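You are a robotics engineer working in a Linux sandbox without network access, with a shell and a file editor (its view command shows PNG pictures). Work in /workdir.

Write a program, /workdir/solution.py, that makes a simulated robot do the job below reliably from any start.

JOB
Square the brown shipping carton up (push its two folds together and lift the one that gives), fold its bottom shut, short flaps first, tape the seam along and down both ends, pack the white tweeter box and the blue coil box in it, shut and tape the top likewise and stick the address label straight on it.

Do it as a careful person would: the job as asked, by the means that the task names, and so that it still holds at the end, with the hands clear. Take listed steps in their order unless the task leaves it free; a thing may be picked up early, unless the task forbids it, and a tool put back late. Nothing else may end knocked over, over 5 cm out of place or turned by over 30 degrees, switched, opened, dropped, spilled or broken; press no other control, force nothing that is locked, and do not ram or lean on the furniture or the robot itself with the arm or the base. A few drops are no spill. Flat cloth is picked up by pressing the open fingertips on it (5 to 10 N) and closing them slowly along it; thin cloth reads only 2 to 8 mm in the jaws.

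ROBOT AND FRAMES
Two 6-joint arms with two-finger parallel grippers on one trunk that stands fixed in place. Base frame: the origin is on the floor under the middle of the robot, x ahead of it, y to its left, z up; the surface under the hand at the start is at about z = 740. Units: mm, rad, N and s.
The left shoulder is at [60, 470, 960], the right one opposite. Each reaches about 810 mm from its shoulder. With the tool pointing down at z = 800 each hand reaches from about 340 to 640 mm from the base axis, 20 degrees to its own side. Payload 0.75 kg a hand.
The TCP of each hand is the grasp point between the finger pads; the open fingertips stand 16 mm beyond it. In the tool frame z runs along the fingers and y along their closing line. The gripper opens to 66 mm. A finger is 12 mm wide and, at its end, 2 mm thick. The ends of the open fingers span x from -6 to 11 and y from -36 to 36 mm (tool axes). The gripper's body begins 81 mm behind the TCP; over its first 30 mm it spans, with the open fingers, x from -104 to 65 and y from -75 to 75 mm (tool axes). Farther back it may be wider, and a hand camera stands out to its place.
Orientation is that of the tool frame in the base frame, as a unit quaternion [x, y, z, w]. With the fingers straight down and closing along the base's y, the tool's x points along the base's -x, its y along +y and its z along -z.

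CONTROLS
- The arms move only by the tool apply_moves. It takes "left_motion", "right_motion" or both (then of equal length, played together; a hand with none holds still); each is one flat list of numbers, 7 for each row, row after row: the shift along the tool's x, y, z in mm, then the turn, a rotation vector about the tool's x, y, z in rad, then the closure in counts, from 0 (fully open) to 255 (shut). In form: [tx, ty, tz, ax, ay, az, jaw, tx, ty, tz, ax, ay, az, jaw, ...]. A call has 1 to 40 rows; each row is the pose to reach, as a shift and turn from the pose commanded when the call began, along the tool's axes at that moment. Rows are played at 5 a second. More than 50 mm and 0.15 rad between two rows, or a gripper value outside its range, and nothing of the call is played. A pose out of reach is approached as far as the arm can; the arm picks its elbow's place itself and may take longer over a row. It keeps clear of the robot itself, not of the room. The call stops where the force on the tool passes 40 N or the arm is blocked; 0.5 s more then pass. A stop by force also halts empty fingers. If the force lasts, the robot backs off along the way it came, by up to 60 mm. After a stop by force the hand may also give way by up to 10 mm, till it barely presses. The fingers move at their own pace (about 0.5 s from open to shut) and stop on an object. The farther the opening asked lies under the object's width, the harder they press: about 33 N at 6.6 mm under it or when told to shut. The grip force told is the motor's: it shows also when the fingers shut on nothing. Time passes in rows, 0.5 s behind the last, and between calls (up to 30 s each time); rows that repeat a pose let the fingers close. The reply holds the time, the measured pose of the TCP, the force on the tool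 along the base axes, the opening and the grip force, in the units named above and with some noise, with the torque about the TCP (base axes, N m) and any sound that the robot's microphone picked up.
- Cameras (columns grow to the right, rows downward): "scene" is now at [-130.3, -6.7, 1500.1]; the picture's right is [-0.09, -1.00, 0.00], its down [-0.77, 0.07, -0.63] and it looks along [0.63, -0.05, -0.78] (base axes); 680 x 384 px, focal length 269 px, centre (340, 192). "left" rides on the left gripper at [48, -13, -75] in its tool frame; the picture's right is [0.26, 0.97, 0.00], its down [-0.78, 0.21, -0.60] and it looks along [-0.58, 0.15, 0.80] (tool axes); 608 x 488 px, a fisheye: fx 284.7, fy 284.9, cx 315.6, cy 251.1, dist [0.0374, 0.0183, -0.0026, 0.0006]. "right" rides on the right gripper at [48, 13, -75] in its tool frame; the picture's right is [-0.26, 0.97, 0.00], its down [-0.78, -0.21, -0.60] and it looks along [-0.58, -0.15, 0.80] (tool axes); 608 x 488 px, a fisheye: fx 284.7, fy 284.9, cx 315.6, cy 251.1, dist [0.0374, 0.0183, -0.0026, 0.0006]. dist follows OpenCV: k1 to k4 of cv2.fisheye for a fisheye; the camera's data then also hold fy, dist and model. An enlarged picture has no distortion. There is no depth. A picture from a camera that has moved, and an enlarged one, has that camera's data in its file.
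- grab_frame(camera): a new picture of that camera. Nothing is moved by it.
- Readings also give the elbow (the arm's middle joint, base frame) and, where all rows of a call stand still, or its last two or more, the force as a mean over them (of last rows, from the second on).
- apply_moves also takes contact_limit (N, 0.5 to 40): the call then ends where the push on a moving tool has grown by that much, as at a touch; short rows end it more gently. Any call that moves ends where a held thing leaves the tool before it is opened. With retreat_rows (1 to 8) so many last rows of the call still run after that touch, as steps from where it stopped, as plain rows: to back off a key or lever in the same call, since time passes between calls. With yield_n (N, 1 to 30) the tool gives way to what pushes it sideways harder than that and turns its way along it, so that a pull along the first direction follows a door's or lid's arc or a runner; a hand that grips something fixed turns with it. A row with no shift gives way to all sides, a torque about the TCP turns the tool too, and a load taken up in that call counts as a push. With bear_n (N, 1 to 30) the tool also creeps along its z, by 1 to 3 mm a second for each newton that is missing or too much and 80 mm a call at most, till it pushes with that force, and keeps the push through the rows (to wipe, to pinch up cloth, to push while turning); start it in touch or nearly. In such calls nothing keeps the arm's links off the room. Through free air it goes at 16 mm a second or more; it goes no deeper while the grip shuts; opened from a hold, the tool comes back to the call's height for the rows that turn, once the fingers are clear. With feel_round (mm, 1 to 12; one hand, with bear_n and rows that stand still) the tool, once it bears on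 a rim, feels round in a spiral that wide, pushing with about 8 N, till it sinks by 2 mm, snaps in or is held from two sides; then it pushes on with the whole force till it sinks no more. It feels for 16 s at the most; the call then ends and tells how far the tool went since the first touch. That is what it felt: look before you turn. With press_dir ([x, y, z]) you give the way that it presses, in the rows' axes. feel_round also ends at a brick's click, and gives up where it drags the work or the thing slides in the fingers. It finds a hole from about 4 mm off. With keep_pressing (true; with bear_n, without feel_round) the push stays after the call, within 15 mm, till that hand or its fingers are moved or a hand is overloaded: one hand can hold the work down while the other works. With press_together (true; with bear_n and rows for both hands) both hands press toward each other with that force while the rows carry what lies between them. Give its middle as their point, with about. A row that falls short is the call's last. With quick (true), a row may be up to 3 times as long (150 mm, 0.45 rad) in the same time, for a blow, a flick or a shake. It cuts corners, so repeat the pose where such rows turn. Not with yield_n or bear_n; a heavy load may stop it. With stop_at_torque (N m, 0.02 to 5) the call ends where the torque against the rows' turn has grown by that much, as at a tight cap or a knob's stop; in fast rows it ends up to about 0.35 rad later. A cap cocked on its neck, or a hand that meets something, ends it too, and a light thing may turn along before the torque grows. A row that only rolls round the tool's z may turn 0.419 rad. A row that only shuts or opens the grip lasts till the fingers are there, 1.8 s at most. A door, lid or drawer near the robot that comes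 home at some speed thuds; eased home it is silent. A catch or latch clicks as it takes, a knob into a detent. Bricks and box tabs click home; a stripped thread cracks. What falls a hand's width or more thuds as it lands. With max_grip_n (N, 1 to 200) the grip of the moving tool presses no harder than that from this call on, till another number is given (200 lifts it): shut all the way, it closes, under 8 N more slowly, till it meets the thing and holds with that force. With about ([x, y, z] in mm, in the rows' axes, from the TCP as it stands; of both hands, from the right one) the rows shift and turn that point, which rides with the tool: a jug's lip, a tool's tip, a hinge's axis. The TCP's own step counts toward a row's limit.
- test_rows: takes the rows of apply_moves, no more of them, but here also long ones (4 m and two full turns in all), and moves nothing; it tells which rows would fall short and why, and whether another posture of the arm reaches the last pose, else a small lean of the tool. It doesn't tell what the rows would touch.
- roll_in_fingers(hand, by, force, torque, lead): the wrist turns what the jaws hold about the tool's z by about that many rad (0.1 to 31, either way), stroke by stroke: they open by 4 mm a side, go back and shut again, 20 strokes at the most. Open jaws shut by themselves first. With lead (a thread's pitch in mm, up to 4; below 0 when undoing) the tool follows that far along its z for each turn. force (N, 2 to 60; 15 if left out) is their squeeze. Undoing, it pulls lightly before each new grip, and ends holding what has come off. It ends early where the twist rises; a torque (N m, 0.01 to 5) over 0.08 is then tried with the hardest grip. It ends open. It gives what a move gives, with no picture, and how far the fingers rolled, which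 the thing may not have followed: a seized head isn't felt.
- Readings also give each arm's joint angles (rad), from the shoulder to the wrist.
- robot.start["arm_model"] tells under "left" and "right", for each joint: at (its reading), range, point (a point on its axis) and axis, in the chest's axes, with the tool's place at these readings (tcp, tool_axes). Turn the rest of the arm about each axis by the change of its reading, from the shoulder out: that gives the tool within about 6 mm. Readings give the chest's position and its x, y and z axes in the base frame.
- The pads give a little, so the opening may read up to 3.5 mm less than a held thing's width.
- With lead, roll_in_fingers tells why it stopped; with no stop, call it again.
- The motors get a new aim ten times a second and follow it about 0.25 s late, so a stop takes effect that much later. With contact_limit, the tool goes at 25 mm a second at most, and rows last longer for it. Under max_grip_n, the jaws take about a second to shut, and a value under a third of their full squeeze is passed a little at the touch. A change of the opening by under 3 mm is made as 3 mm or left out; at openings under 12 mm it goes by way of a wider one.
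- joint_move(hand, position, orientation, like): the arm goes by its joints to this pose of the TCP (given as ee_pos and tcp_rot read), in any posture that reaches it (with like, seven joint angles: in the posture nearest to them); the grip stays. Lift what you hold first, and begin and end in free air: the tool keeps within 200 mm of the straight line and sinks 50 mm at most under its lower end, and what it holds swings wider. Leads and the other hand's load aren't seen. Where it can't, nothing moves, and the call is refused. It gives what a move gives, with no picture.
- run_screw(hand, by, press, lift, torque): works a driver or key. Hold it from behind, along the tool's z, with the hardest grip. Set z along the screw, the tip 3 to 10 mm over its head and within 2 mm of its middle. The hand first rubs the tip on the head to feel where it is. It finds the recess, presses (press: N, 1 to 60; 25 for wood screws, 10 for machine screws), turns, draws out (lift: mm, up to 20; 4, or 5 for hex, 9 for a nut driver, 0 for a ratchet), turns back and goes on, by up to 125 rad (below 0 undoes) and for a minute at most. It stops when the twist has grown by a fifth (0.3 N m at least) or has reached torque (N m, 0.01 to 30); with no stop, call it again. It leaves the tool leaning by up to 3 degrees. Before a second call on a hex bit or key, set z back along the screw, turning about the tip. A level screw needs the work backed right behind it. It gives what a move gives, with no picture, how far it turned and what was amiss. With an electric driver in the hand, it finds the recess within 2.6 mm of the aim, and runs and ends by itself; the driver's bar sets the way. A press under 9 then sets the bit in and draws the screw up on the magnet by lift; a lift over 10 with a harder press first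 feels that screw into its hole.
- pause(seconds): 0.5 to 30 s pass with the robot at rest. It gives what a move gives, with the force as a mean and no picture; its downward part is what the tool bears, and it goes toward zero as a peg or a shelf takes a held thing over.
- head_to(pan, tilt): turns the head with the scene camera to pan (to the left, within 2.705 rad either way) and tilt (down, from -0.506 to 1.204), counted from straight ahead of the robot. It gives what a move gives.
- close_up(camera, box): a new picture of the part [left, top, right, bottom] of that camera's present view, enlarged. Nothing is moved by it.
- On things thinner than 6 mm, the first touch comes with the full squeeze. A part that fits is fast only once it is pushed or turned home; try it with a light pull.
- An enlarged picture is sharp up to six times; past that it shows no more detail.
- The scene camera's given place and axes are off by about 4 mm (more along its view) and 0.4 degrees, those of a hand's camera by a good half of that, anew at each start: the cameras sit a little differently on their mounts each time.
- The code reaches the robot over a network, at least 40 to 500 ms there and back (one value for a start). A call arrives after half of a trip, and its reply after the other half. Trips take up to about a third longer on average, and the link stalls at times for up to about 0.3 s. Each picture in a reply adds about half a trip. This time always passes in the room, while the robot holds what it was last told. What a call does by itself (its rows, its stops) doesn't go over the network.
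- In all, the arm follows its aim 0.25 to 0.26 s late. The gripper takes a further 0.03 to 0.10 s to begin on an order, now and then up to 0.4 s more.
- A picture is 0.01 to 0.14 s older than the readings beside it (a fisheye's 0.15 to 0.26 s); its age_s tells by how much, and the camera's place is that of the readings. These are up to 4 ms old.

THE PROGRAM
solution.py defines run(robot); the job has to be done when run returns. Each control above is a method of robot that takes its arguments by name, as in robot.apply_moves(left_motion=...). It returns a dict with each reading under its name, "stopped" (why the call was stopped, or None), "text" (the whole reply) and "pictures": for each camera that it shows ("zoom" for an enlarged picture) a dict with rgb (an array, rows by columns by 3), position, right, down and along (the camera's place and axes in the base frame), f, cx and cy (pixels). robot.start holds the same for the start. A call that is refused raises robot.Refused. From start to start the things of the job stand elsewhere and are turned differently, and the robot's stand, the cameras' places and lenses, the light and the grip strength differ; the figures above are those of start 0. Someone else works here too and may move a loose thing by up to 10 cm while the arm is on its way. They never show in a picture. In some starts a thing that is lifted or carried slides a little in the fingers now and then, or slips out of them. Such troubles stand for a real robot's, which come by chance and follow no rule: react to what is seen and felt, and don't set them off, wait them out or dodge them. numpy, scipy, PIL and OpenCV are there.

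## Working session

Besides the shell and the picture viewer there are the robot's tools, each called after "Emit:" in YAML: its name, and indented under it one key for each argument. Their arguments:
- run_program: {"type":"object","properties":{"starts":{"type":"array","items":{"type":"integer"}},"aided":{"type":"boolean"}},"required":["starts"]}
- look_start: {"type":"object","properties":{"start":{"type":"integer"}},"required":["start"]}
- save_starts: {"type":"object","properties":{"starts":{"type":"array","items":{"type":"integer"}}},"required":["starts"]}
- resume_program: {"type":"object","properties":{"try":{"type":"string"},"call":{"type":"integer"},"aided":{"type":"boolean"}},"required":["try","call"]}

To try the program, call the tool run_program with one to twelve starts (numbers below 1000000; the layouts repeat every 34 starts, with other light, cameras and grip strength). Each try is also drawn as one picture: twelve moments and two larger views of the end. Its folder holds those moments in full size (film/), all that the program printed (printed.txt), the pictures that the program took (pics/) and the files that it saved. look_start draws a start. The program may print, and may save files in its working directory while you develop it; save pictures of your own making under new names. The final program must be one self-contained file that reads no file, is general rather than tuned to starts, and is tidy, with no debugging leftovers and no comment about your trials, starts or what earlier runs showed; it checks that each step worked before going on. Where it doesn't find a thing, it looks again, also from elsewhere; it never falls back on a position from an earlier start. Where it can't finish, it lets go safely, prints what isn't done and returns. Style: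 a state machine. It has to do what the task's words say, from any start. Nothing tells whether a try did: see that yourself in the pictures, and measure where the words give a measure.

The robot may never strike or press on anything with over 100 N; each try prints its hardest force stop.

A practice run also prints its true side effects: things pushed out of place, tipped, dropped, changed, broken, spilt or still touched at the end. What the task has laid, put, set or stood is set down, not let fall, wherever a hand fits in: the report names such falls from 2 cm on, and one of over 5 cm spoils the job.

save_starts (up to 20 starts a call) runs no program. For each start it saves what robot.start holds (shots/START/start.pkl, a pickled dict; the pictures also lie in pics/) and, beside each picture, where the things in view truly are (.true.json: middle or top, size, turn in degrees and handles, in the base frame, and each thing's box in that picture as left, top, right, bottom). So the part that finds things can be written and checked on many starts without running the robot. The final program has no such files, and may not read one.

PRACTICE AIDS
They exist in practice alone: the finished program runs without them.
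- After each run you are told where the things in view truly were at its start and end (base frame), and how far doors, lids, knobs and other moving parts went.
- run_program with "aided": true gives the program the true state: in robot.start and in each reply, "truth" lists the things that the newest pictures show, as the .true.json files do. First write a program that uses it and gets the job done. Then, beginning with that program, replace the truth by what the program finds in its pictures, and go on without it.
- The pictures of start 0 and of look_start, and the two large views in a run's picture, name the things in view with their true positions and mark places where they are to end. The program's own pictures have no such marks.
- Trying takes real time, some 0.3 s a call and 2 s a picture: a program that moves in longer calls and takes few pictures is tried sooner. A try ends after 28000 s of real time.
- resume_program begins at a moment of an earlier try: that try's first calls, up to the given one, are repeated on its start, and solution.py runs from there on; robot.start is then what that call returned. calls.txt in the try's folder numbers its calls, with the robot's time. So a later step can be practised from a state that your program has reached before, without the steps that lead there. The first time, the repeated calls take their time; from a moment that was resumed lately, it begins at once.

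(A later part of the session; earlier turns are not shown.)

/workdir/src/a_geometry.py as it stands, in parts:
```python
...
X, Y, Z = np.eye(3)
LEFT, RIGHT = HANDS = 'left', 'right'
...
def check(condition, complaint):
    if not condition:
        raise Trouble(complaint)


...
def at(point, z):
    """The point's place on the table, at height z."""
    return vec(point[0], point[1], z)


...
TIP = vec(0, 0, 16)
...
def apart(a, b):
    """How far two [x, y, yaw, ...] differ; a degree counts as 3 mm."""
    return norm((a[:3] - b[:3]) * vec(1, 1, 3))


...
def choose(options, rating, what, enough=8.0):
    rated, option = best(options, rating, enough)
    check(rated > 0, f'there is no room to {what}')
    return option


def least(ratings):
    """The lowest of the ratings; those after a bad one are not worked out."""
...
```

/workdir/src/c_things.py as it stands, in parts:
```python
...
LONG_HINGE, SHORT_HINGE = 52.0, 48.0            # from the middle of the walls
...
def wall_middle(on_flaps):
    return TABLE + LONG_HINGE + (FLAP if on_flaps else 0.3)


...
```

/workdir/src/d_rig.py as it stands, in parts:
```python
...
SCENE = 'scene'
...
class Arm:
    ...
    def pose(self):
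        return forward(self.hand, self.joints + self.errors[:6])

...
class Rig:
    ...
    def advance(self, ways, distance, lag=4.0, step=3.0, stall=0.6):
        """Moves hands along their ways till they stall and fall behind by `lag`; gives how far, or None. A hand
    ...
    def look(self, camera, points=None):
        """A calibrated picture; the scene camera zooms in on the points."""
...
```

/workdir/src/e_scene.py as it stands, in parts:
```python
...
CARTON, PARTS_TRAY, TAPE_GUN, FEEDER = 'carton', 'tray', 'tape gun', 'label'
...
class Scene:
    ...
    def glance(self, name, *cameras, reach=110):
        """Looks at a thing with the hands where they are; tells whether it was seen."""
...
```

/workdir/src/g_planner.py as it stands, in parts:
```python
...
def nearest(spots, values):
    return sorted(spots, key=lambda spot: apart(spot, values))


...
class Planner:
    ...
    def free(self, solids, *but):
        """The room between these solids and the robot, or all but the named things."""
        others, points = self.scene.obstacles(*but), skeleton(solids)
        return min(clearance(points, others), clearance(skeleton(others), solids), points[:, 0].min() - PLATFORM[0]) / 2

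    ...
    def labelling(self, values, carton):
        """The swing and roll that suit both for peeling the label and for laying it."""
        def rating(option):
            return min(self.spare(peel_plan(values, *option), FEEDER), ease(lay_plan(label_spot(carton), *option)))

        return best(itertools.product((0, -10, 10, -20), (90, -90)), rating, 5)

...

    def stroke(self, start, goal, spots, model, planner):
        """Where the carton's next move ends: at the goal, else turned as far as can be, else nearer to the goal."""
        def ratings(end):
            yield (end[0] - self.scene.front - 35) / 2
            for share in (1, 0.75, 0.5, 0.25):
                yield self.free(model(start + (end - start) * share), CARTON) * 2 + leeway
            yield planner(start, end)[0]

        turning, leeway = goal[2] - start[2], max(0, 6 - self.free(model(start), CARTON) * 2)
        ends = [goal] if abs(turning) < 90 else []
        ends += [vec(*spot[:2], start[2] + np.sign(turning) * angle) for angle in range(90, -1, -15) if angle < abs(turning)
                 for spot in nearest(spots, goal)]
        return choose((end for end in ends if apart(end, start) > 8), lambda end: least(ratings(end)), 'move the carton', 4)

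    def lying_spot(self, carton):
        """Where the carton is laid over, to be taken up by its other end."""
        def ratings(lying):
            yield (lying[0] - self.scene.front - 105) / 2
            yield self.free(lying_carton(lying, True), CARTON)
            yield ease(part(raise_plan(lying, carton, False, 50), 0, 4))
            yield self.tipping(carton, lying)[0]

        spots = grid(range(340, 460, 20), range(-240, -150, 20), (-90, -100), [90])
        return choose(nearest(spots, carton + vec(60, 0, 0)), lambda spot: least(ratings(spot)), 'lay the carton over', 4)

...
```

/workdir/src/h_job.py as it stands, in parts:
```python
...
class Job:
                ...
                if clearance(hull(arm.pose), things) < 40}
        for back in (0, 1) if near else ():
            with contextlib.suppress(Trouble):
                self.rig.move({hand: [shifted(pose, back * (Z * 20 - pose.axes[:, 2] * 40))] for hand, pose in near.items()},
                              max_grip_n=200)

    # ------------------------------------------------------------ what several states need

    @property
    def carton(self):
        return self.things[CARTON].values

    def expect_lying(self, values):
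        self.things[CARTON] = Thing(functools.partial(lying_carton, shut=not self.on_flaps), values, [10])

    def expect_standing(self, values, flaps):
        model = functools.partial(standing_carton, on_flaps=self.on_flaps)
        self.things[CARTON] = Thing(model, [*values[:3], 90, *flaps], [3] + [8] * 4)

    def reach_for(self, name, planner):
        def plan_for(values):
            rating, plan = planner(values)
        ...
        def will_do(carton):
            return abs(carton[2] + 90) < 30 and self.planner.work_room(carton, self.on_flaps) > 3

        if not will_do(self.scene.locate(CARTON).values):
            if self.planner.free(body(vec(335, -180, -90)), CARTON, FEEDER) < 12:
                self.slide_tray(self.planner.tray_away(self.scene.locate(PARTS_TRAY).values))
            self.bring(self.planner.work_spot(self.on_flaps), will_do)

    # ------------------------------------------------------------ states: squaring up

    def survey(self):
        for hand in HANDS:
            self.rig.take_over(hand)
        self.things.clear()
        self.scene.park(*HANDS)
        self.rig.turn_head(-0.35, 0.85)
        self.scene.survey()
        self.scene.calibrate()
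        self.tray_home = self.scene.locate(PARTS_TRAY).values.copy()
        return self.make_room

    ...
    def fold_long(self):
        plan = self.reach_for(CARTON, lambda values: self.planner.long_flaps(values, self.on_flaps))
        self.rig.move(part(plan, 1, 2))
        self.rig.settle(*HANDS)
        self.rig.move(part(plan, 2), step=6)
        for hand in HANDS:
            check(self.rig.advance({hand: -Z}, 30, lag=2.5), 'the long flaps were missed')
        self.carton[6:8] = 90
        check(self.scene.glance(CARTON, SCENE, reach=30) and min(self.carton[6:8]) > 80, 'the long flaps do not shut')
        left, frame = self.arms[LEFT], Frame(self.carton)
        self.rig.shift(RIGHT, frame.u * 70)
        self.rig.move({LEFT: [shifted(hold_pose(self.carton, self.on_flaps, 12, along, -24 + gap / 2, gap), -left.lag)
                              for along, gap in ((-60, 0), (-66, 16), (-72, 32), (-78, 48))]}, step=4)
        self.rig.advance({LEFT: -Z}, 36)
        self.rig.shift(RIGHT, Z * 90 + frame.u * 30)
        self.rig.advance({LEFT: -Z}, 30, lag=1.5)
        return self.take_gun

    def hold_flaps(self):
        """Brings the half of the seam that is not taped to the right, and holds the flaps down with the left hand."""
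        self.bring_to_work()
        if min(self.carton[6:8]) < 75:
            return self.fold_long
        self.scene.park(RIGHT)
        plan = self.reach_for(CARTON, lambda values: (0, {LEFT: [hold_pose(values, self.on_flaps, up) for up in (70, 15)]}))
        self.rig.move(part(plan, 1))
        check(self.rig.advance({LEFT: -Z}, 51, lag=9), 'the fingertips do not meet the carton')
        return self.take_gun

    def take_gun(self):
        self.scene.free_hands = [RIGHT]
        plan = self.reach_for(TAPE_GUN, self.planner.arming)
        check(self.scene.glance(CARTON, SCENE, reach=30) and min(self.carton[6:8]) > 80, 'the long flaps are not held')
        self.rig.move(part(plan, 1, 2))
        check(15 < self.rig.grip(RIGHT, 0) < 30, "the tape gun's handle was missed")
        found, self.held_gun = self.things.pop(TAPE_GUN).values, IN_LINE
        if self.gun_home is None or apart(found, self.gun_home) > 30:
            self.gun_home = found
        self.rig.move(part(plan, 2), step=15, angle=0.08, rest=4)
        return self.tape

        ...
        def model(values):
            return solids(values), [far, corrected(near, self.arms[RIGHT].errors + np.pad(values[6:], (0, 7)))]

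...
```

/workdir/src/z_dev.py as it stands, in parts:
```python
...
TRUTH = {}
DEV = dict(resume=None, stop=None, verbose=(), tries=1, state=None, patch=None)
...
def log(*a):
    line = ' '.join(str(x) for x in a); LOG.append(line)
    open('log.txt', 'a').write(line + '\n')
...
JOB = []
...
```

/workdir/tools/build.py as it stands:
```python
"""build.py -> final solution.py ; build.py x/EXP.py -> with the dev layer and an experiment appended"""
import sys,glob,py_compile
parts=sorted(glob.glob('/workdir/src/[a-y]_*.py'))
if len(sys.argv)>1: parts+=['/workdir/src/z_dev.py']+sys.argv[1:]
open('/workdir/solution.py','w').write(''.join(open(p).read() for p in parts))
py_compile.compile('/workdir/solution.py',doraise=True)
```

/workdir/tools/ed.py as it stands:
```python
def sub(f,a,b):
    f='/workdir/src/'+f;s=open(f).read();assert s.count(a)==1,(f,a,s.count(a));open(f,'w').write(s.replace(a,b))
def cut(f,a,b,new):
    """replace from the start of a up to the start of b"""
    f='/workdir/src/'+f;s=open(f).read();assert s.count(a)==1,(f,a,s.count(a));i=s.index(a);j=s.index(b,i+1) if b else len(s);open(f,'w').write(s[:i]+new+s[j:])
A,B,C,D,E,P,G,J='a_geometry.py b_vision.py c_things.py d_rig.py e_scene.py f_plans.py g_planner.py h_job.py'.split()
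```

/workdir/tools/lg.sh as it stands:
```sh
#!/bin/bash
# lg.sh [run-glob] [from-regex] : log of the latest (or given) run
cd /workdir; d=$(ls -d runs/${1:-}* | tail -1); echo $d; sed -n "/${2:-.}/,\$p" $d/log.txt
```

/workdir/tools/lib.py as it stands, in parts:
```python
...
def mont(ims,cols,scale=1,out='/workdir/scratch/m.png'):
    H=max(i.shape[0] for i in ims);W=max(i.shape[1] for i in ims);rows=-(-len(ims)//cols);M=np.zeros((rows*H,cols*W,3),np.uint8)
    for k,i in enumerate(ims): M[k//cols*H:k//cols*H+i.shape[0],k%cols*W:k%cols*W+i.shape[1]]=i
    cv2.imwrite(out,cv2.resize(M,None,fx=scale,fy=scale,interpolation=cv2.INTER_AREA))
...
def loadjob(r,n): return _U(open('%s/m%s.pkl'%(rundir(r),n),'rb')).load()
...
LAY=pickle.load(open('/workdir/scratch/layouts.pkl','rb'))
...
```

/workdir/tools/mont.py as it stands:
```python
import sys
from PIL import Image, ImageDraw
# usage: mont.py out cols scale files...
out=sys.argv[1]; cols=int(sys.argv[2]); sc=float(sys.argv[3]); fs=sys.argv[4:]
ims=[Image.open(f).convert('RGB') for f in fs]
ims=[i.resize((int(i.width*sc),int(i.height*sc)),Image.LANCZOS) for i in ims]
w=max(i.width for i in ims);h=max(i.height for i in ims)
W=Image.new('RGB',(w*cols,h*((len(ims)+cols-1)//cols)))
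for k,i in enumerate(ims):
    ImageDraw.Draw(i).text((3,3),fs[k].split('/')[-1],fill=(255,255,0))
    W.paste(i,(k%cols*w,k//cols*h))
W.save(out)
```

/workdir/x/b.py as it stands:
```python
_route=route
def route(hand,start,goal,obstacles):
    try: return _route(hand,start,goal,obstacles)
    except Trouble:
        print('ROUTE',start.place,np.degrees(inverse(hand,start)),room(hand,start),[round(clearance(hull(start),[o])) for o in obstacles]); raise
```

```bash
cd /workdir; tools/lg.sh "" "STATE" | grep -v '^  m' | cut -c1-150 | sed 's/ [bflr][bwt]=[0-9-]*//g' | sed "s/'name': 'address label', //"
```

```text
runs/097_start27
STATE hold_flaps2 649 t=0
  see 650 carton 360,-191,-275,92,89,90,91,90 0.89/88 C 278,-187,792 y84 t90
  see 651 carton 360,-191,-275,92,89,90,95,90 0.90/90 C 278,-187,792 y84 t90
  see 652 carton 360,-191,-275,92,89,90,95,90 0.90/93 C 278,-187,792 y84 t90
  see 657 carton 360,-190,-275,91,90,90,94,90 0.81/265 C 278,-187,792 y84 t90
  adv 668 17.5 l 375,-76,824 lag 4,4,-1 r 351,-306,826 lag 1,-6,1
  see 671 carton 333,-191,-217,92,90,90,90,90 0.66/48 C 284,-256,792 y142 t90
  see 672 carton 333,-191,-217,93,90,90,90,90 0.67/48 C 284,-256,792 y142 t90
  see 677 carton 333,-191,-218,89,89,90,91,92 0.77/178 C 284,-256,792 y142 t90
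  adv 686 17.5 l 386,-127,827 lag 7,4,2 r 286,-252,824 lag -2,-2,-1
  see 689 carton 361,-190,-128,91,89,90,90,94 0.99/82 C 416,-238,792 y-129 t90
  see 690 carton 361,-190,-128,92,89,90,90,94 1.00/83 C 416,-238,792 y-129 t90
  see 696 carton 361,-189,-128,91,89,90,90,92 0.68/119 C 416,-238,792 y-129 t90
  adv 708 20.0 l 297,-145,824 lag -7,-1,-0 r 424,-239,826 lag 6,-5,2
  see 711 carton 336,-192,-129,92,89,90,90,92 1.00/64 C 392,-240,792 y-129 t90
  see 712 carton 337,-192,-129,92,89,90,90,92 1.00/63 C 392,-240,792 y-129 t90
  see 717 carton 336,-192,-129,92,89,90,90,95 0.80/137 C 392,-240,792 y-129 t90
  adv 729 20.0 l 273,-147,825 lag -6,-1,-0 r 400,-243,826 lag 7,-6,1
  see 732 carton 357,-193,-127,91,89,90,90,94 0.99/81 C 414,-239,792 y-127 t90
  see 733 carton 357,-193,-127,91,89,90,90,94 1.00/84 C 414,-239,792 y-127 t90
  see 738 carton 357,-193,-127,91,89,90,89,93 0.80/128 C 414,-239,792 y-127 t90
  adv 750 20.0 l 292,-149,823 lag -7,0,-2 r 421,-242,826 lag 5,-6,1
  see 753 carton 336,-192,-127,91,89,90,89,93 0.97/61 C 393,-238,793 y-127 t90
  see 754 carton 336,-192,-127,91,89,90,89,93 0.97/61 C 393,-238,793 y-127 t90
  see 759 carton 336,-191,-127,91,89,90,89,92 0.78/109 C 393,-238,793 y-127 t90
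  adv 771 20.0 l 271,-149,826 lag -7,-1,1 r 401,-240,826 lag 6,-5,1
  see 774 carton 357,-193,-125,91,89,90,89,93 1.00/66 C 415,-237,793 y-125 t90
  see 775 carton 357,-193,-125,91,89,90,89,93 1.00/65 C 415,-237,793 y-125 t90
  see 780 carton 357,-193,-125,91,90,90,91,93 0.71/228 C 415,-237,793 y-125 t90
  adv 791 17.5 l 427,-98,827 lag 7,5,2 r 293,-286,824 lag -2,-3,-1
```

```bash
cd /workdir; d=runs/097_start27; ls $d/film; grep -E 'see (650|671|753|774|780)' $d/log.txt; python3 tools/mont.py scratch/m.png 3 0.8 $(ls $d/pics/*zoom.png | sed -n '1p;6p;16p;21p') $(ls $d/film/* | tail -2)
```

```text
00_1301s.png
01_1301s.png
02_1372s.png
03_1372s.png
04_1451s.png
05_1451s.png
06_1529s.png
07_1529s.png
08_1611s.png
09_1611s.png
10_1662s.png
11_1662s.png
  see 650 carton 360,-191,-275,92,89,90,91,90 0.89/88 bt=53 bw=92 ft=53 lt=88 lw=88 rt=88 rw=88 C 278,-187,792 y84 t90
  see 671 carton 333,-191,-217,92,90,90,90,90 0.66/48 bt=53 bw=92 ft=53 lb=90 lt=88 lw=88 rt=88 rw=88 C 284,-256,792 y142 t90
  see 753 carton 336,-192,-127,91,89,90,89,93 0.97/61 bt=53 bw=92 ft=53 lt=88 lw=88 rt=88 rw=88 C 393,-238,793 y-127 t90
  see 774 carton 357,-193,-125,91,89,90,89,93 1.00/66 bt=53 bw=92 ft=53 lt=88 lw=88 rt=88 rw=88 C 415,-237,793 y-125 t90
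  see 780 carton 357,-193,-125,91,90,90,91,93 0.71/228 bb=90 bt=53 bw=92 ft=53 lb=90 lt=88 lw=88 rt=88 rw=88 C 415,-237,793 y-125 t90
```

View /workdir/scratch/m.png

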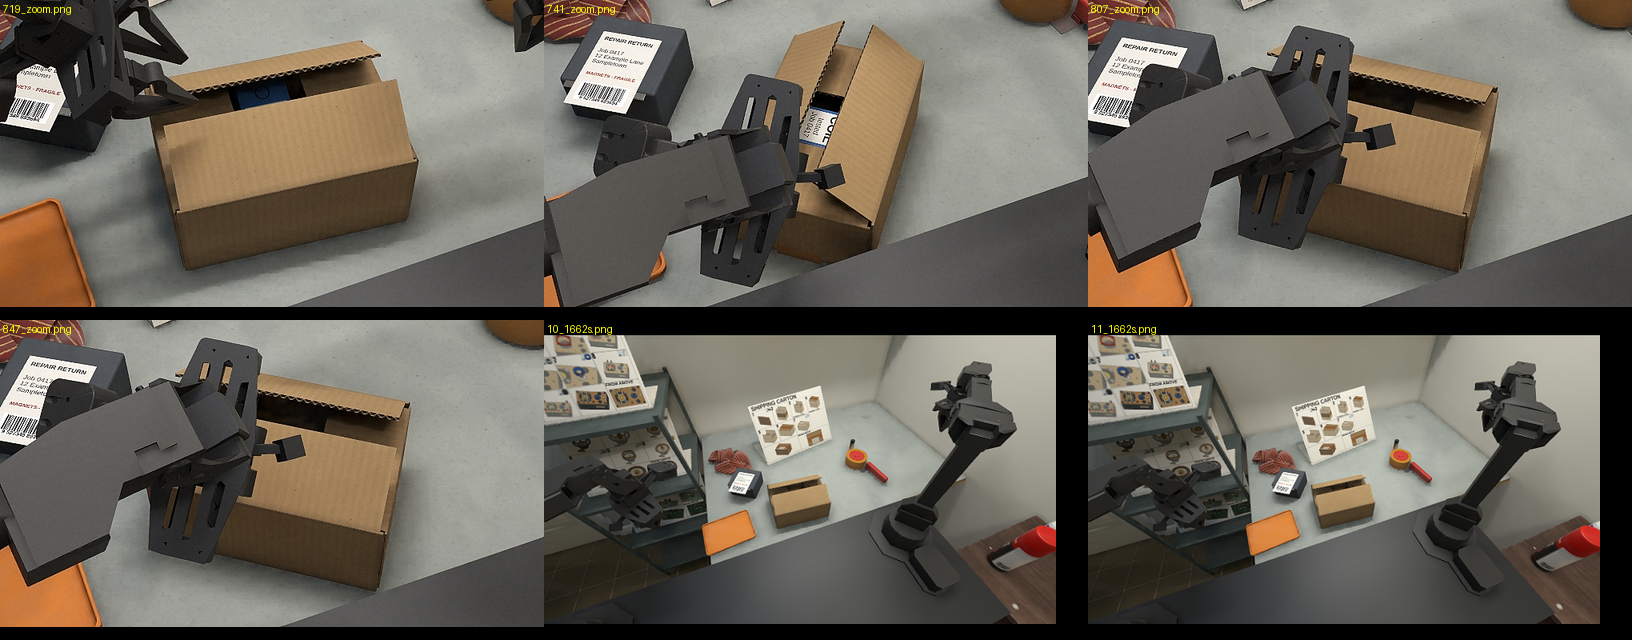

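```bash
cd /workdir/tools; python3 - <<'E'
from ed import *
cut(G,'    def stroke(self','    def lying_spot','''    def stroke(self, start, goal, spots, model, planner):
        """Where the carton's next move ends: at the goal, else turned as far as can be, at a spot to go on from."""
        def ratings(begin, end):
            yield (end[0] - self.scene.front - 35) / 2
            for share in (1, 0.75, 0.5, 0.25):
                yield self.free(model(begin + (end - begin) * share), CARTON) * 2 + leeway
            yield planner(begin, end)[0]

        def rating(end):
            rated = least(ratings(start, end))
            if rated < 0 or end is goal:
                return rated + 2 * (rated > 0)
            onward = goal if abs(goal[2] - end[2]) < 45 else end + Z * way * 30
            return min(rated, least(ratings(end - Z * way * 3, onward)))

        turning, leeway = abs(goal[2] - start[2]), max(0, 6 - self.free(model(start), CARTON) * 2)
        way = np.sign(goal[2] - start[2])
        ends = [goal] if turning < 95 else []
        ends += [at(spot, start[2] + way * angle) for angle in range(100, -1, -10) if angle < turning for spot in nearest(spots, goal)]
        return choose((end for end in ends if end is goal or apart(end, start) > 20), rating, 'move the carton', 3)

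''')
sub(J,'''        for hand in HANDS:
            check(self.rig.advance({hand: -Z}, 30, lag=2.5), 'the long flaps were missed')
        self.carton[6:8] = 90
        check(self.scene.glance(CARTON, SCENE, reach=30) and min(self.carton[6:8]) > 80, 'the long flaps do not shut')
''','''        for hand in HANDS:
            self.press_flaps(hand, 30, 2.5)
        self.carton[6:8] = 90
        self.scene.glance(CARTON, SCENE, reach=30)
''')
sub(J,"        self.rig.advance({LEFT: -Z}, 30, lag=1.5)\n","        self.press_flaps(LEFT, 30, 1.5)\n")
sub(J,'''        if min(self.carton[6:8]) < 75:
            return self.fold_long
''','')
sub(J,"""        check(self.rig.advance({LEFT: -Z}, 51, lag=9), 'the fingertips do not meet the carton')
""","""        self.press_flaps(LEFT, 51, 9)
""")
sub(J,"""        check(self.scene.glance(CARTON, SCENE, reach=30) and min(self.carton[6:8]) > 80, 'the long flaps are not held')
""","""        check(self.scene.glance(CARTON, SCENE, reach=30), 'the carton is not where it was held')
""")
sub(J,'''    # ------------------------------------------------------------ states: squaring up
''','''    def press_flaps(self, hand, distance, lag):
        """Presses down till the fingertips stall; the long flaps are shut if that is at the height of the walls."""
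        self.rig.advance({hand: -Z}, distance, lag)
        height = self.arms[hand].tip[2] - wall_middle(self.on_flaps) - LONG_HINGE
        check(-8 < height < 10, 'the long flaps do not lie shut')

    # ------------------------------------------------------------ states: squaring up
''')
sub(D,'''    @property
    def lag(self):''','''    @property
    def tip(self):
        return self.pose.place + self.pose.axes @ TIP

    @property
    def lag(self):''')
E
cd ..
echo "DEV.update(tries=1)" > x/b.py; python3 tools/build.py x/b.py; nproc; time (for i in $(seq 0 33); do echo $i; done | xargs -P 8 -I{} sh -c 'python3 tools/mock.py {} 2>&1 | tail -4 | tr "\n" " " | sed "s/.*| \([^|]*| [^|]*\)$/\1/" | cut -c1-220; echo')
```

```text
2
lay_out 16 | lay_out: there is no room to square the carton Not done: square the carton, shut the bottom, pack the boxes, shut the top, stick the label on, put the tray back. calls 16 mock 4 calls 16 rows 176 pics 1 

pack2 168 | pack: there is no room to take the boxes Not done: pack the boxes, shut the top, stick the label on, put the tray back. calls 168 mock 5 calls 168 rows 2457 pics 3 

pack2 163 | pack: there is no room to take the boxes Not done: pack the boxes, shut the top, stick the label on, put the tray back. calls 163 mock 2 calls 163 rows 2373 pics 3 

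tidy_up2 327 | The job is done. calls 338 mock 3 calls 338 rows 4912 pics 5 

tidy_up2 327 | The job is done. calls 339 mock 7 calls 339 rows 4934 pics 5 

tidy_up2 323 | The job is done. calls 333 mock 6 calls 333 rows 4969 pics 5 

tidy_up2 317 | The job is done. calls 328 mock 8 calls 328 rows 4869 pics 5 

lay_out 17 | lay_out: there is no room to move the carton Not done: square the carton, shut the bottom, pack the boxes, shut the top, stick the label on, put the tray back. calls 17 mock 11 calls 17 rows 204 pics 1 

tidy_up2 322 | The job is done. calls 332 mock 0 calls 332 rows 4903 pics 5 

lay_out 16 | lay_out: there is no room to move the carton Not done: square the carton, shut the bottom, pack the boxes, shut the top, stick the label on, put the tray back. calls 16 mock 12 calls 16 rows 158 pics 1 

tidy_up2 321 | The job is done. calls 332 mock 9 calls 332 rows 4848 pics 5 

tidy_up2 321 | The job is done. calls 331 mock 10 calls 331 rows 4937 pics 5 

tidy_up2 339 | The job is done. calls 351 mock 1 calls 351 rows 5054 pics 5 

lay_out 16 | lay_out: there is no room to move the carton Not done: square the carton, shut the bottom, pack the boxes, shut the top, stick the label on, put the tray back. calls 16 mock 20 calls 16 rows 188 pics 1 

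lay_out 17 | lay_out: there is no room to move the carton Not done: square the carton, shut the bottom, pack the boxes, shut the top, stick the label on, put the tray back. calls 17 mock 19 calls 17 rows 193 pics 1 

tidy_up2 326 | The job is done. calls 338 mock 16 calls 338 rows 4921 pics 5 

tidy_up2 323 | The job is done. calls 335 mock 13 calls 335 rows 4868 pics 5 

tidy_up2 316 | The job is done. calls 326 mock 14 calls 326 rows 4854 pics 5 

tidy_up2 314 | The job is done. calls 324 mock 17 calls 324 rows 4807 pics 5 

stick_label2 299 | stick_label: the label is out of reach Not done: stick the label on, put the tray back. calls 301 mock 15 calls 301 rows 4512 pics 5 

lay_out 16 | lay_out: there is no room to move the carton Not done: square the carton, shut the bottom, pack the boxes, shut the top, stick the label on, put the tray back. calls 16 mock 26 calls 16 rows 170 pics 1 

tidy_up2 324 | The job is done. calls 334 mock 18 calls 334 rows 4951 pics 5 

tidy_up2 313 | The job is done. calls 323 mock 22 calls 323 rows 4783 pics 5 

lay_out 16 | lay_out: there is no room to move the carton Not done: square the carton, shut the bottom, pack the boxes, shut the top, stick the label on, put the tray back. calls 16 mock 29 calls 16 rows 178 pics 1 

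pack2 172 | pack: there is no room to take the boxes Not done: pack the boxes, shut the top, stick the label on, put the tray back. calls 172 mock 24 calls 172 rows 2478 pics 3 

tidy_up2 315 | The job is done. calls 325 mock 23 calls 325 rows 4823 pics 5 

stick_label2 303 | stick_label: the label is out of reach Not done: stick the label on, put the tray back. calls 305 mock 21 calls 305 rows 4503 pics 5 

tidy_up2 320 | The job is done. calls 330 mock 27 calls 330 rows 4793 pics 5 

tidy_up2 323 | The job is done. calls 333 mock 25 calls 333 rows 4938 pics 5 

tidy_up2 314 | The job is done. calls 324 mock 28 calls 324 rows 4782 pics 5 

tidy_up2 309 | The job is done. calls 319 mock 30 calls 319 rows 4779 pics 5 

tidy_up2 314 | The job is done. calls 324 mock 32 calls 324 rows 4837 pics 5 

tidy_up2 298 | The job is done. calls 308 mock 33 calls 308 rows 4684 pics 5 

tidy_up2 330 | The job is done. calls 342 mock 31 calls 342 rows 5040 pics 5 

real	7m8.368s
user	13m55.965s
sys	0m4.073s
```

```bash
cd /workdir; cat > x/a.py <<'E'
DEV.update(resume='093_start27/m604', trace=['stick_label'], tries=2)
def peek(rig):
    c = JOB[0]; p = c.arms[LEFT].pose.place; rig.look(SCENE, np.array([p + 130, p - 130])); rig.look(LEFT); t = TRUTH.get('address label', {}); log('     T', rig.calls, t.get('centre'), t.get('yaw'), t.get('tilt'))
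E
python3 tools/build.py x/a.py; cat > tools/mockall.sh <<'E'
#!/bin/bash
# mockall.sh START... : only the failures
cd /workdir; for i in ${@:-$(seq 0 33)}; do echo $i; done | xargs -P 2 -I{} sh -c 'python3 tools/mock.py {} 2>&1 | tail -4 | tr "\n" " " | sed "s/.*| \([^|]*| [^|]*\)$/\1/; s/Not done.*mock/mock/" | cut -c1-200; echo' | grep . | sed 's/.*job is done.*mock \([0-9]*\) calls \([0-9]*\).*/ok\1(\2)/' | tr '\n' ' ' | sed 's/ \([a-z_2]* [0-9]* |\)/\n\1/g'; echo
E
chmod +x tools/mockall.sh
```

```text
(no output)
```

Emit:
resume_program:
  try: "093_start27"
  call: 604
  aided: true

```text
start 27: the program ran to its end; ended at 1865 s after 298 calls; force stops 0; side effects: none; picture: runs/098_start27/film.png
truly, at the start (base frame, mm): brown shipping carton middle [383.0, -249.0, 742.0], turned -73.0 degrees; white tweeter box middle [339.0, 22.0, 769.0], turned 93.0 degrees; brown shipping carton inside top [340.0, -262.0, 818.0], turned -73.0 degrees; blue coil box middle [330.0, 111.0, 765.0], turned 97.0 degrees; address label middle [507.0, 14.0, 815.0], turned -123.0 degrees; orange parts tray middle [335.0, 66.0, 746.0], turned 95.0 degrees; label feeder middle [529.0, -1.0, 777.0], turned -123.0 degrees; brown shipping carton back wall middle [427.0, -392.0, 751.0], turned to 178.0 degrees (shut 90.0, open 0.0); brown shipping carton back top flap middle [512.0, -365.0, 751.0], turned to 0.0 degrees (shut 90.0, open 0.0); brown shipping carton back bottom flap middle [343.0, -418.0, 751.0], turned to 0.0 degrees (shut 90.0, open 0.0); brown shipping carton left top flap middle [453.0, -190.0, 748.0], turned to 0.0 degrees (shut 90.0, open 0.0); brown shipping carton left wall middle [372.0, -215.0, 748.0], turned to 2.0 degrees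 (shut 90.0, open 0.0); brown shipping carton front top flap middle [467.0, -222.0, 742.0], turned to 0.0 degrees (shut 90.0, open 0.0); brown shipping carton front bottom flap middle [298.0, -275.0, 742.0], turned to 0.0 degrees (shut 90.0, open 0.0); red tape gun middle [460.0, -595.0, 769.0], turned 10.0 degrees; brown shipping carton left bottom flap middle [291.0, -241.0, 748.0], turned to 0.0 degrees (shut 90.0, open 0.0)
truly, at the end (base frame, mm): brown shipping carton middle [421.0, -194.0, 792.0], turned -94.0 degrees; address label middle [377.0, -192.0, 845.0], turned -178.0 degrees; orange parts tray middle [336.0, 66.0, 746.0], turned 95.0 degrees; red tape gun middle [474.0, -586.0, 769.0], turned 10.0 degrees; brown shipping carton left wall middle [351.0, -80.0, 792.0], turned to 88.2 degrees (shut 90.0, open 0.0); brown shipping carton left top flap middle [350.0, -118.0, 839.0], turned to 90.0 degrees (shut 90.0, open 0.0); lid middle [-130.0, -730.0, 973.0], turned 90.0 degrees
truly, parts that move: brown shipping carton back wall turns from 90 (shut) to 0 (open) degrees: 178 at the start, 91.5 to 178 on the way, 91.8 at the end; brown shipping carton back top flap turns from 90 (shut) to 0 (open) degrees: 0 at the start, 0 to 90.3 on the way, 90.3 at the end; brown shipping carton back bottom flap turns from 90 (shut) to 0 (open) degrees: 0 at the start, 0 to 90 on the way, 90 at the end; brown shipping carton left top flap turns from 90 (shut) to 0 (open) degrees: 0 at the start, 0 to 90 on the way, 90 at the end; brown shipping carton left wall turns from 90 (shut) to 0 (open) degrees: 2 at the start, 2 to 88.5 on the way, 88.2 at the end; brown shipping carton front top flap turns from 90 (shut) to 0 (open) degrees: 0 at the start, 0 to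 90.3 on the way, 90.3 at the end; brown shipping carton front bottom flap turns from 90 (shut) to 0 (open) degrees: 0 at the start, 0 to 90 on the way, 90 at the end; brown shipping carton left bottom flap turns from 90 (shut) to 0 (open) degrees: 0 at the start, 0 to 89.7 on the way, 89.7 at the end
take_gun2 604 | tape2 613 | check_tape2 634 | hold_flaps2 638 | take_gun2 712 | tape2 721 | tape: the tape gun is not in the hand
hold_flaps2 730 | take_gun2 746 | tape2 755 | check_tape2 776 | stick_label2 780 | tidy_up2 885 | The job is done.
calls 902
```

```bash
cd /workdir; tools/lg.sh "" "STATE hold" | sed -n '1,/STATE take/p' | grep see | cut -c1-60 | uniq -f2 -w20; tools/lg.sh "" "STATE stick" | cut -c1-150 | sed 's/ [bflr][bwt]=[0-9-]*//g'
```

```text
  see 639 carton 360,-188,-276,92,89,90,92,89 0.89/85 bt=90 
  see 658 carton 333,-190,-219,91,90,90,87,89 0.88/65 bt=90 
  see 664 carton 334,-191,-219,90,90,90,90,87 0.79/172 bt=90
  see 678 carton 362,-190,-120,91,90,90,90,92 1.00/73 bt=90 
  see 696 carton 350,-189,-94,92,90,90,90,94 0.98/126 bb=90 
  see 698 carton 350,-188,-94,92,90,90,90,94 1.00/110 bb=90 
  see 701 carton 349,-188,-94,92,90,90,88,92 0.72/121 bb=90 
runs/098_start27
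STATE stick_label2 780 t=0
  m 781 r 300,-740,1041 lag 1,-0,-3 g66 F-8,12,-8
  see 782 carton 348,-191,-93,92,90,90,86,94 0.93/94 C 419,-195,792 y-93 t90
  see 783 label 512,17,-32 0.00/0 
  m 784 l 242,229,1023 lag 2,-1,-1 g48 F8,-12,3
  see 786 label 512,17,-32 1.00/46 
  see 787 label 512,17,-32 1.00/46 
  m 788 l 460,51,905 lag 1,1,-0 g30 F-8,11,4
  see 790 label 511,17,-32 1.00/53 
  m 791 l 458,50,831 lag 3,-2,4 g30 F3,-2,4
  m 792 l 456,52,826 lag 1,-0,-1 g30 F2,-3,4
  m 793 l 476,40,816 lag 1,-0,1 g30 F-10,12,6
  m 794 l 479,35,827 lag 4,-5,12 g0 F-6,6,9
  m 795 l 470,42,830 lag -1,-0,-5 g0 F10,-12,-10
     T 797 [502.0, 21.0, 828.0] -117.0 4
  m 798 l 465,46,869 lag -1,1,-6 g0 F9,-11,-8
     T 800 [492.0, 26.0, 848.0] -117.0 35
  m 801 l 448,57,949 lag -2,1,-5 g0 F2,1,-8
     T 803 [468.0, 40.0, 919.0] -116.0 47
  m 804 l 379,-177,961 lag -0,1,-0 g0 F-12,18,-2
  m 805 l 378,-179,925 lag -1,-2,3 g0 F4,-6,5
     T 807 [372.0, -208.0, 892.0] -177.0 52
  m 808 l 379,-168,898 lag -0,-2,1 g0 F15,-22,-3
     T 810 [373.0, -206.0, 877.0] -178.0 33
  m 811 l 380,-157,877 lag 0,-2,0 g0 F16,-24,-4
     T 813 [374.0, -200.0, 867.0] -178.0 20
  m 814 l 381,-155,867 lag 0,-3,5 g0 F2,-5,5
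     T 816 [375.0, -198.0, 861.0] -177.0 9
  m 817 l 381,-153,861 lag 1,-4,7 g0 F3,-4,7
     T 819 [376.0, -198.0, 858.0] -178.0 2
  m 820 r 377,-213,917 lag 0,-1,1 g46 F4,1,5
  m 821 r 378,-213,874 lag 1,-0,2 g46 F3,0,6
     T 823 [377.0, -198.0, 858.0] -178.0 2
  m 824 r 378,-213,856 lag 0,0,2 g46 F4,0,7
     T 826 [377.0, -198.0, 858.0] -178.0 2
  adv 831 15.0 r 378,-211,847 lag 1,1,8
  m 832 l 381,-152,858 lag 0,-3,3 g10 F8,-12,-2
     T 834 [377.0, -195.0, 854.0] -178.0 0
  m 835 l 381,-143,857 lag 0,-2,1 g10 F15,-22,-7
     T 837 [377.0, -194.0, 851.0] -178.0 0
  m 838 l 381,-130,859 lag -0,-2,0 g10 F14,-20,-7
     T 840 [377.0, -193.0, 846.0] -178.0 0
  m 841 l 383,-114,871 lag 0,-1,-0 g10 F9,-13,-8
     T 843 [377.0, -193.0, 846.0] -178.0 0
  m 844 l 383,-105,917 lag -0,-2,1 g10 F13,-18,-5
     T 846 [377.0, -193.0, 846.0] -178.0 0
  m 847 l 239,228,1024 lag -1,-1,0 g10 F8,-10,3
  m 848 r 377,-213,870 lag -0,-0,1 g46 F-2,-1,-10
  m 849 r 374,-239,872 lag -1,2,1 g46 F13,8,-4
     T 851 [376.0, -193.0, 846.0] -178.0 0
  m 852 r 375,-239,856 lag -1,2,2 g46 F4,1,6
     T 854 [376.0, -193.0, 846.0] -178.0 0
  adv 859 15.0 r 376,-239,847 lag 1,1,7
  m 860 r 376,-241,870 lag 0,-1,1 g46 F-2,-2,-10
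  m 861 r 382,-179,873 lag 2,-1,2 g46 F-12,-7,-1
     T 863 [376.0, -193.0, 846.0] -178.0 0
  m 864 r 378,-178,855 lag -1,-0,1 g46 F4,1,8
     T 866 [376.0, -193.0, 846.0] -178.0 0
  adv 871 15.0 r 379,-177,847 lag 0,1,7
  m 872 r 378,-178,870 lag -1,-1,0 g46 F-2,-1,-10
  m 873 r 379,-146,872 lag -1,-1,1 g46 F-11,-10,2
     T 875 [377.0, -193.0, 846.0] -178.0 0
  m 876 r 380,-145,856 lag -1,-0,2 g46 F4,1,6
     T 878 [377.0, -193.0, 846.0] -178.0 0
  adv 884 18.0 r 382,-143,847 lag 1,1,11
  m 885 r 380,-146,898 lag -0,-1,1 g46 F2,1,-8
STATE tidy_up2 885 t=1821
  m 887 r 299,-741,1043 lag -1,-1,-1 g46 F2,-2,-7
  see 888 tray 336,113,-85 0.65/41 
  m 889 l 329,199,832 lag 1,-5,2 g17 F1,-2,5
  see 891 tray 335,113,-85 0.93/87 
  m 892 l 329,199,767 lag 2,-4,2 g17 F3,-3,6
  m 893 l 326,201,765 lag -1,-2,0 g17 F4,-3,5
  m 894 l 325,203,764 lag -2,-0,-1 g17 F-9,8,4
  m 895 l 327,204,765 lag 0,-0,-0 g17 F-1,1,-7
  m 896 l 327,201,748 lag 0,-2,1 g17 F-4,4,7
  m 897 l 327,202,747 lag 0,-2,-0 g5 F-7,5,4
  m 898 l 332,160,748 lag 1,0,1 g5 F-11,12,4
  m 899 l 333,159,748 lag 2,-1,1 g17 F-8,9,4
  m 900 l 331,162,826 lag -0,2,-4 g17 F-2,2,-10
  m 901 l 239,231,1021 lag -1,1,-3 g17 F1,-1,-9
  see 902 tray 341,68,-85 0.80/61 
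```

```bash
cd /workdir; d=runs/098_start27; grep -E 'gun 7[23]' $d/log.txt; python3 - <<'E'
import glob
d='runs/098_start27/pics/'
L=sorted(glob.glob(d+'*_left.png'),key=lambda f:int(f.split('/')[-1].split('_')[0]));Z=sorted(glob.glob(d+'*_zoom.png'),key=lambda f:int(f.split('/')[-1].split('_')[0]))
n=lambda f:int(f.split('/')[-1].split('_')[0])
L=[f for f in L if n(f)>870][:9]
pick=[L[2],L[3],L[4],L[7]]
z=[[q for q in Z if n(q)==n(f)-1][0] for f in pick]
import os
os.system('python3 tools/mont.py scratch/m.png 4 0.75 '+' '.join(pick+z+[Z[-4]]))
E
```

```text
  gun 723 0.50/43 in 4,-37,242 roller 474,-590,891 lean 10 side 10 centre err -6,-4,6 handle err -4,-3,6
```

View /workdir/scratch/m.png

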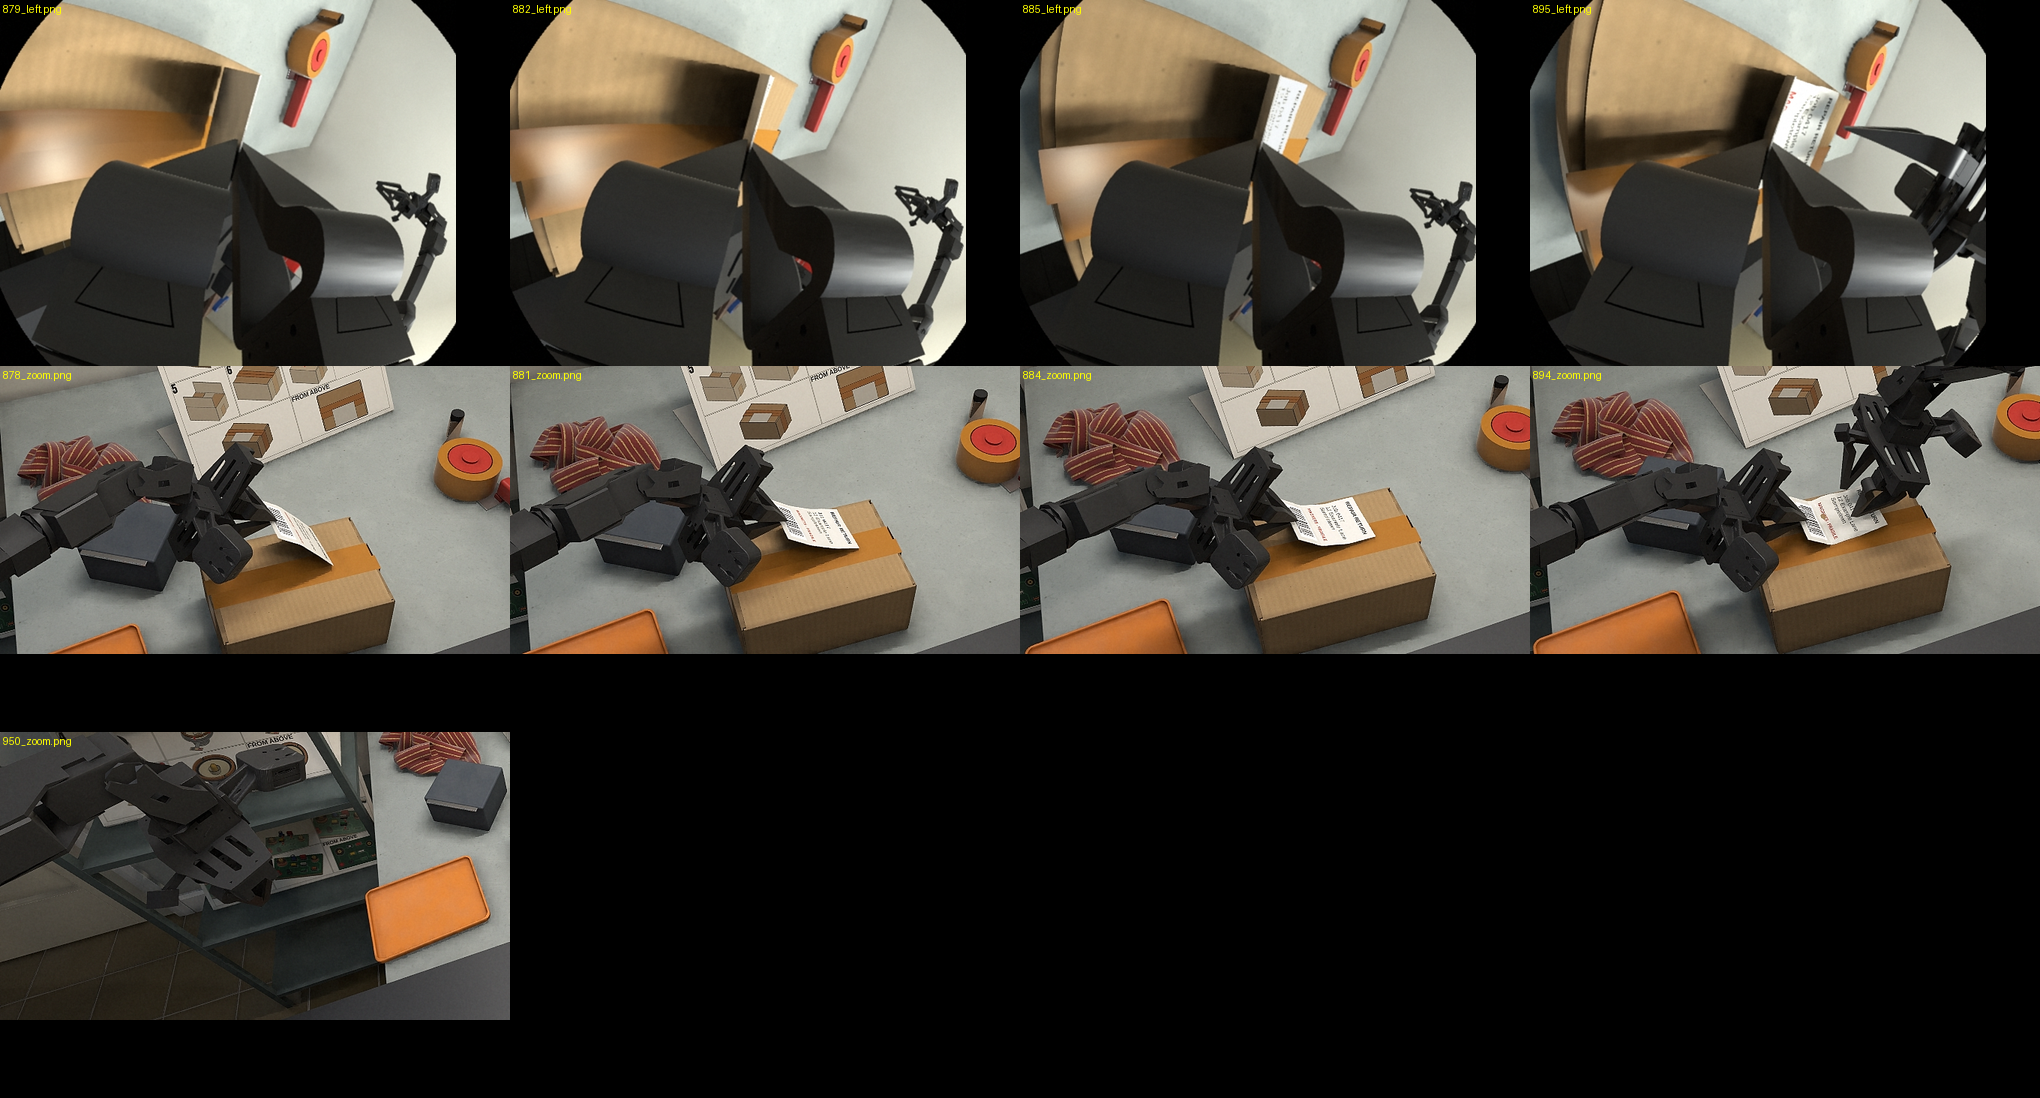

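```bash
cd /workdir; cat > scratch/t22.py <<'E'
import sys; sys.path.insert(0,'/workdir/tools')
from lib import *
np.set_printoptions(precision=0)
for n in range(34):
    V,e=LAY[n]; print(n,'C',V[CARTON],'T',V[PARTS_TRAY],'G',V[TAPE_GUN],'F',V[FEEDER],'e',np.array(e))
job=loadjob('098',780);print(job.planner.labelling(job.things[FEEDER].values,job.carton))
E
python3 scratch/t22.py | sed 's/\. */ /g; s/  */ /g'
```

```text
0 C [ 413 -362 -74 ] T [378 -32 88 ] G [ 342 -677 0 ] F [518 11 -8 ] e [205 190 590 ]
1 C [ 454 -299 16 ] T [329 -41 -75 ] G [ 386 -674 0 ] F [487 66 -2 ] e [205 190 666 ]
2 C [ 488 -363 -83 ] T [454 45 77 ] G [ 421 -625 -11 ] F [606 -27 -13 ] e [315 185 636 ]
3 C [ 437 -357 -69 ] T [ 326 -3 -101 ] G [ 308 -673 6 ] F [473 86 1 ] e [205 185 622 ]
4 C [ 373 -439 -65 ] T [313 -37 79 ] G [ 254 -748 5 ] F [461 -99 10 ] e [205 80 590 ]
5 C [ 515 -287 -53 ] T [435 58 -86 ] G [ 489 -668 -2 ] F [584 92 -28 ] e [315 190 727 ]
6 C [ 431 -354 -93 ] T [404 14 -94 ] G [ 394 -742 23 ] F [547 42 8 ] e [275 195 590 ]
7 C [ 436 -371 -58 ] T [347 -1 103 ] G [ 382 -716 17 ] F [509 70 -20 ] e [205 195 640 ]
8 C [ 491 -390 -77 ] T [348 -3 171 ] G [ 372 -703 7 ] F [513 36 2 ] e [205 185 655 ]
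9 C [ 465 -291 -87 ] T [350 42 70 ] G [ 328 -655 10 ] F [515 49 -15 ] e [205 185 601 ]
10 C [ 402 -334 -114 ] T [366 -11 97 ] G [ 382 -695 21 ] F [508 36 -10 ] e [205 190 592 ]
11 C [ 416 -413 -98 ] T [ 380 -88 -168 ] G [ 454 -750 25 ] F [556 -23 5 ] e [265 145 590 ]
12 C [ 385 -294 85 ] T [328 17 90 ] G [ 286 -729 19 ] F [465 41 7 ] e [205 185 590 ]
13 C [ 369 -296 -97 ] T [326 27 -91 ] G [ 313 -652 2 ] F [490 -5 7 ] e [205 190 590 ]
14 C [ 401 -388 -94 ] T [ 336 6 -165 ] G [ 384 -772 10 ] F [508 -14 -11 ] e [225 140 590 ]
15 C [ 401 -361 -127 ] T [329 -20 98 ] G [ 331 -727 8 ] F [498 46 27 ] e [225 190 613 ]
16 C [ 457 -310 -79 ] T [334 35 -74 ] G [ 353 -650 -14 ] F [494 20 -20 ] e [205 190 616 ]
17 C [ 446 -356 -84 ] T [335 -29 -98 ] G [ 338 -680 5 ] F [499 25 0 ] e [205 185 591 ]
18 C [ 423 -439 -74 ] T [310 -45 -90 ] G [ 325 -746 14 ] F [462 3 2 ] e [220 150 594 ]
19 C [ 508 -414 -101 ] T [385 -20 -90 ] G [ 388 -730 5 ] F [549 -25 0 ] e [255 140 668 ]
20 C [ 392 -388 -105 ] T [364 -18 3 ] G [ 324 -658 -9 ] F [512 -11 0 ] e [205 180 590 ]
21 C [ 403 -364 -66 ] T [347 -4 100 ] G [ 360 -706 15 ] F [510 22 16 ] e [205 185 592 ]
22 C [ 455 -307 -70 ] T [ 340 62 -176 ] G [ 329 -683 3 ] F [510 32 -3 ] e [205 190 636 ]
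23 C [ 386 -380 -80 ] T [345 -62 3 ] G [ 394 -705 10 ] F [527 36 2 ] e [205 190 590 ]
24 C [ 511 -353 -103 ] T [ 409 -13 -103 ] G [ 444 -676 -13 ] F [568 2 13 ] e [315 195 677 ]
25 C [ 420 -430 -90 ] T [ 311 -106 90 ] G [ 338 -730 5 ] F [499 -25 0 ] e [205 145 590 ]
26 C [ 367 -429 -111 ] T [351 -54 -73 ] G [ 389 -705 -1 ] F [519 7 4 ] e [205 180 590 ]
27 C [ 405 -320 -73 ] T [335 66 95 ] G [ 371 -628 10 ] F [507 14 -33 ] e [205 190 590 ]
28 C [ 384 -365 -93 ] T [352 46 -96 ] G [ 321 -614 -11 ] F [502 72 17 ] e [205 185 590 ]
29 C [ 451 -366 -96 ] T [370 -65 -91 ] G [ 360 -673 -7 ] F [510 5 8 ] e [205 185 595 ]
30 C [ 411 -393 -91 ] T [339 -65 -23 ] G [ 386 -709 3 ] F [517 -3 -9 ] e [205 185 590 ]
31 C [ 515 -372 -76 ] T [388 -33 -96 ] G [ 384 -749 15 ] F [530 -18 -8 ] e [270 145 682 ]
32 C [ 421 -320 -82 ] T [358 23 180 ] G [ 315 -661 -2 ] F [515 -22 -14 ] e [205 195 590 ]
33 C [ 460 -382 -92 ] T [ 357 69 -180 ] G [ 338 -728 5 ] F [507 -16 -1 ] e [230 195 593 ]
(np float64(4 486506823549918), (10, 90))
```

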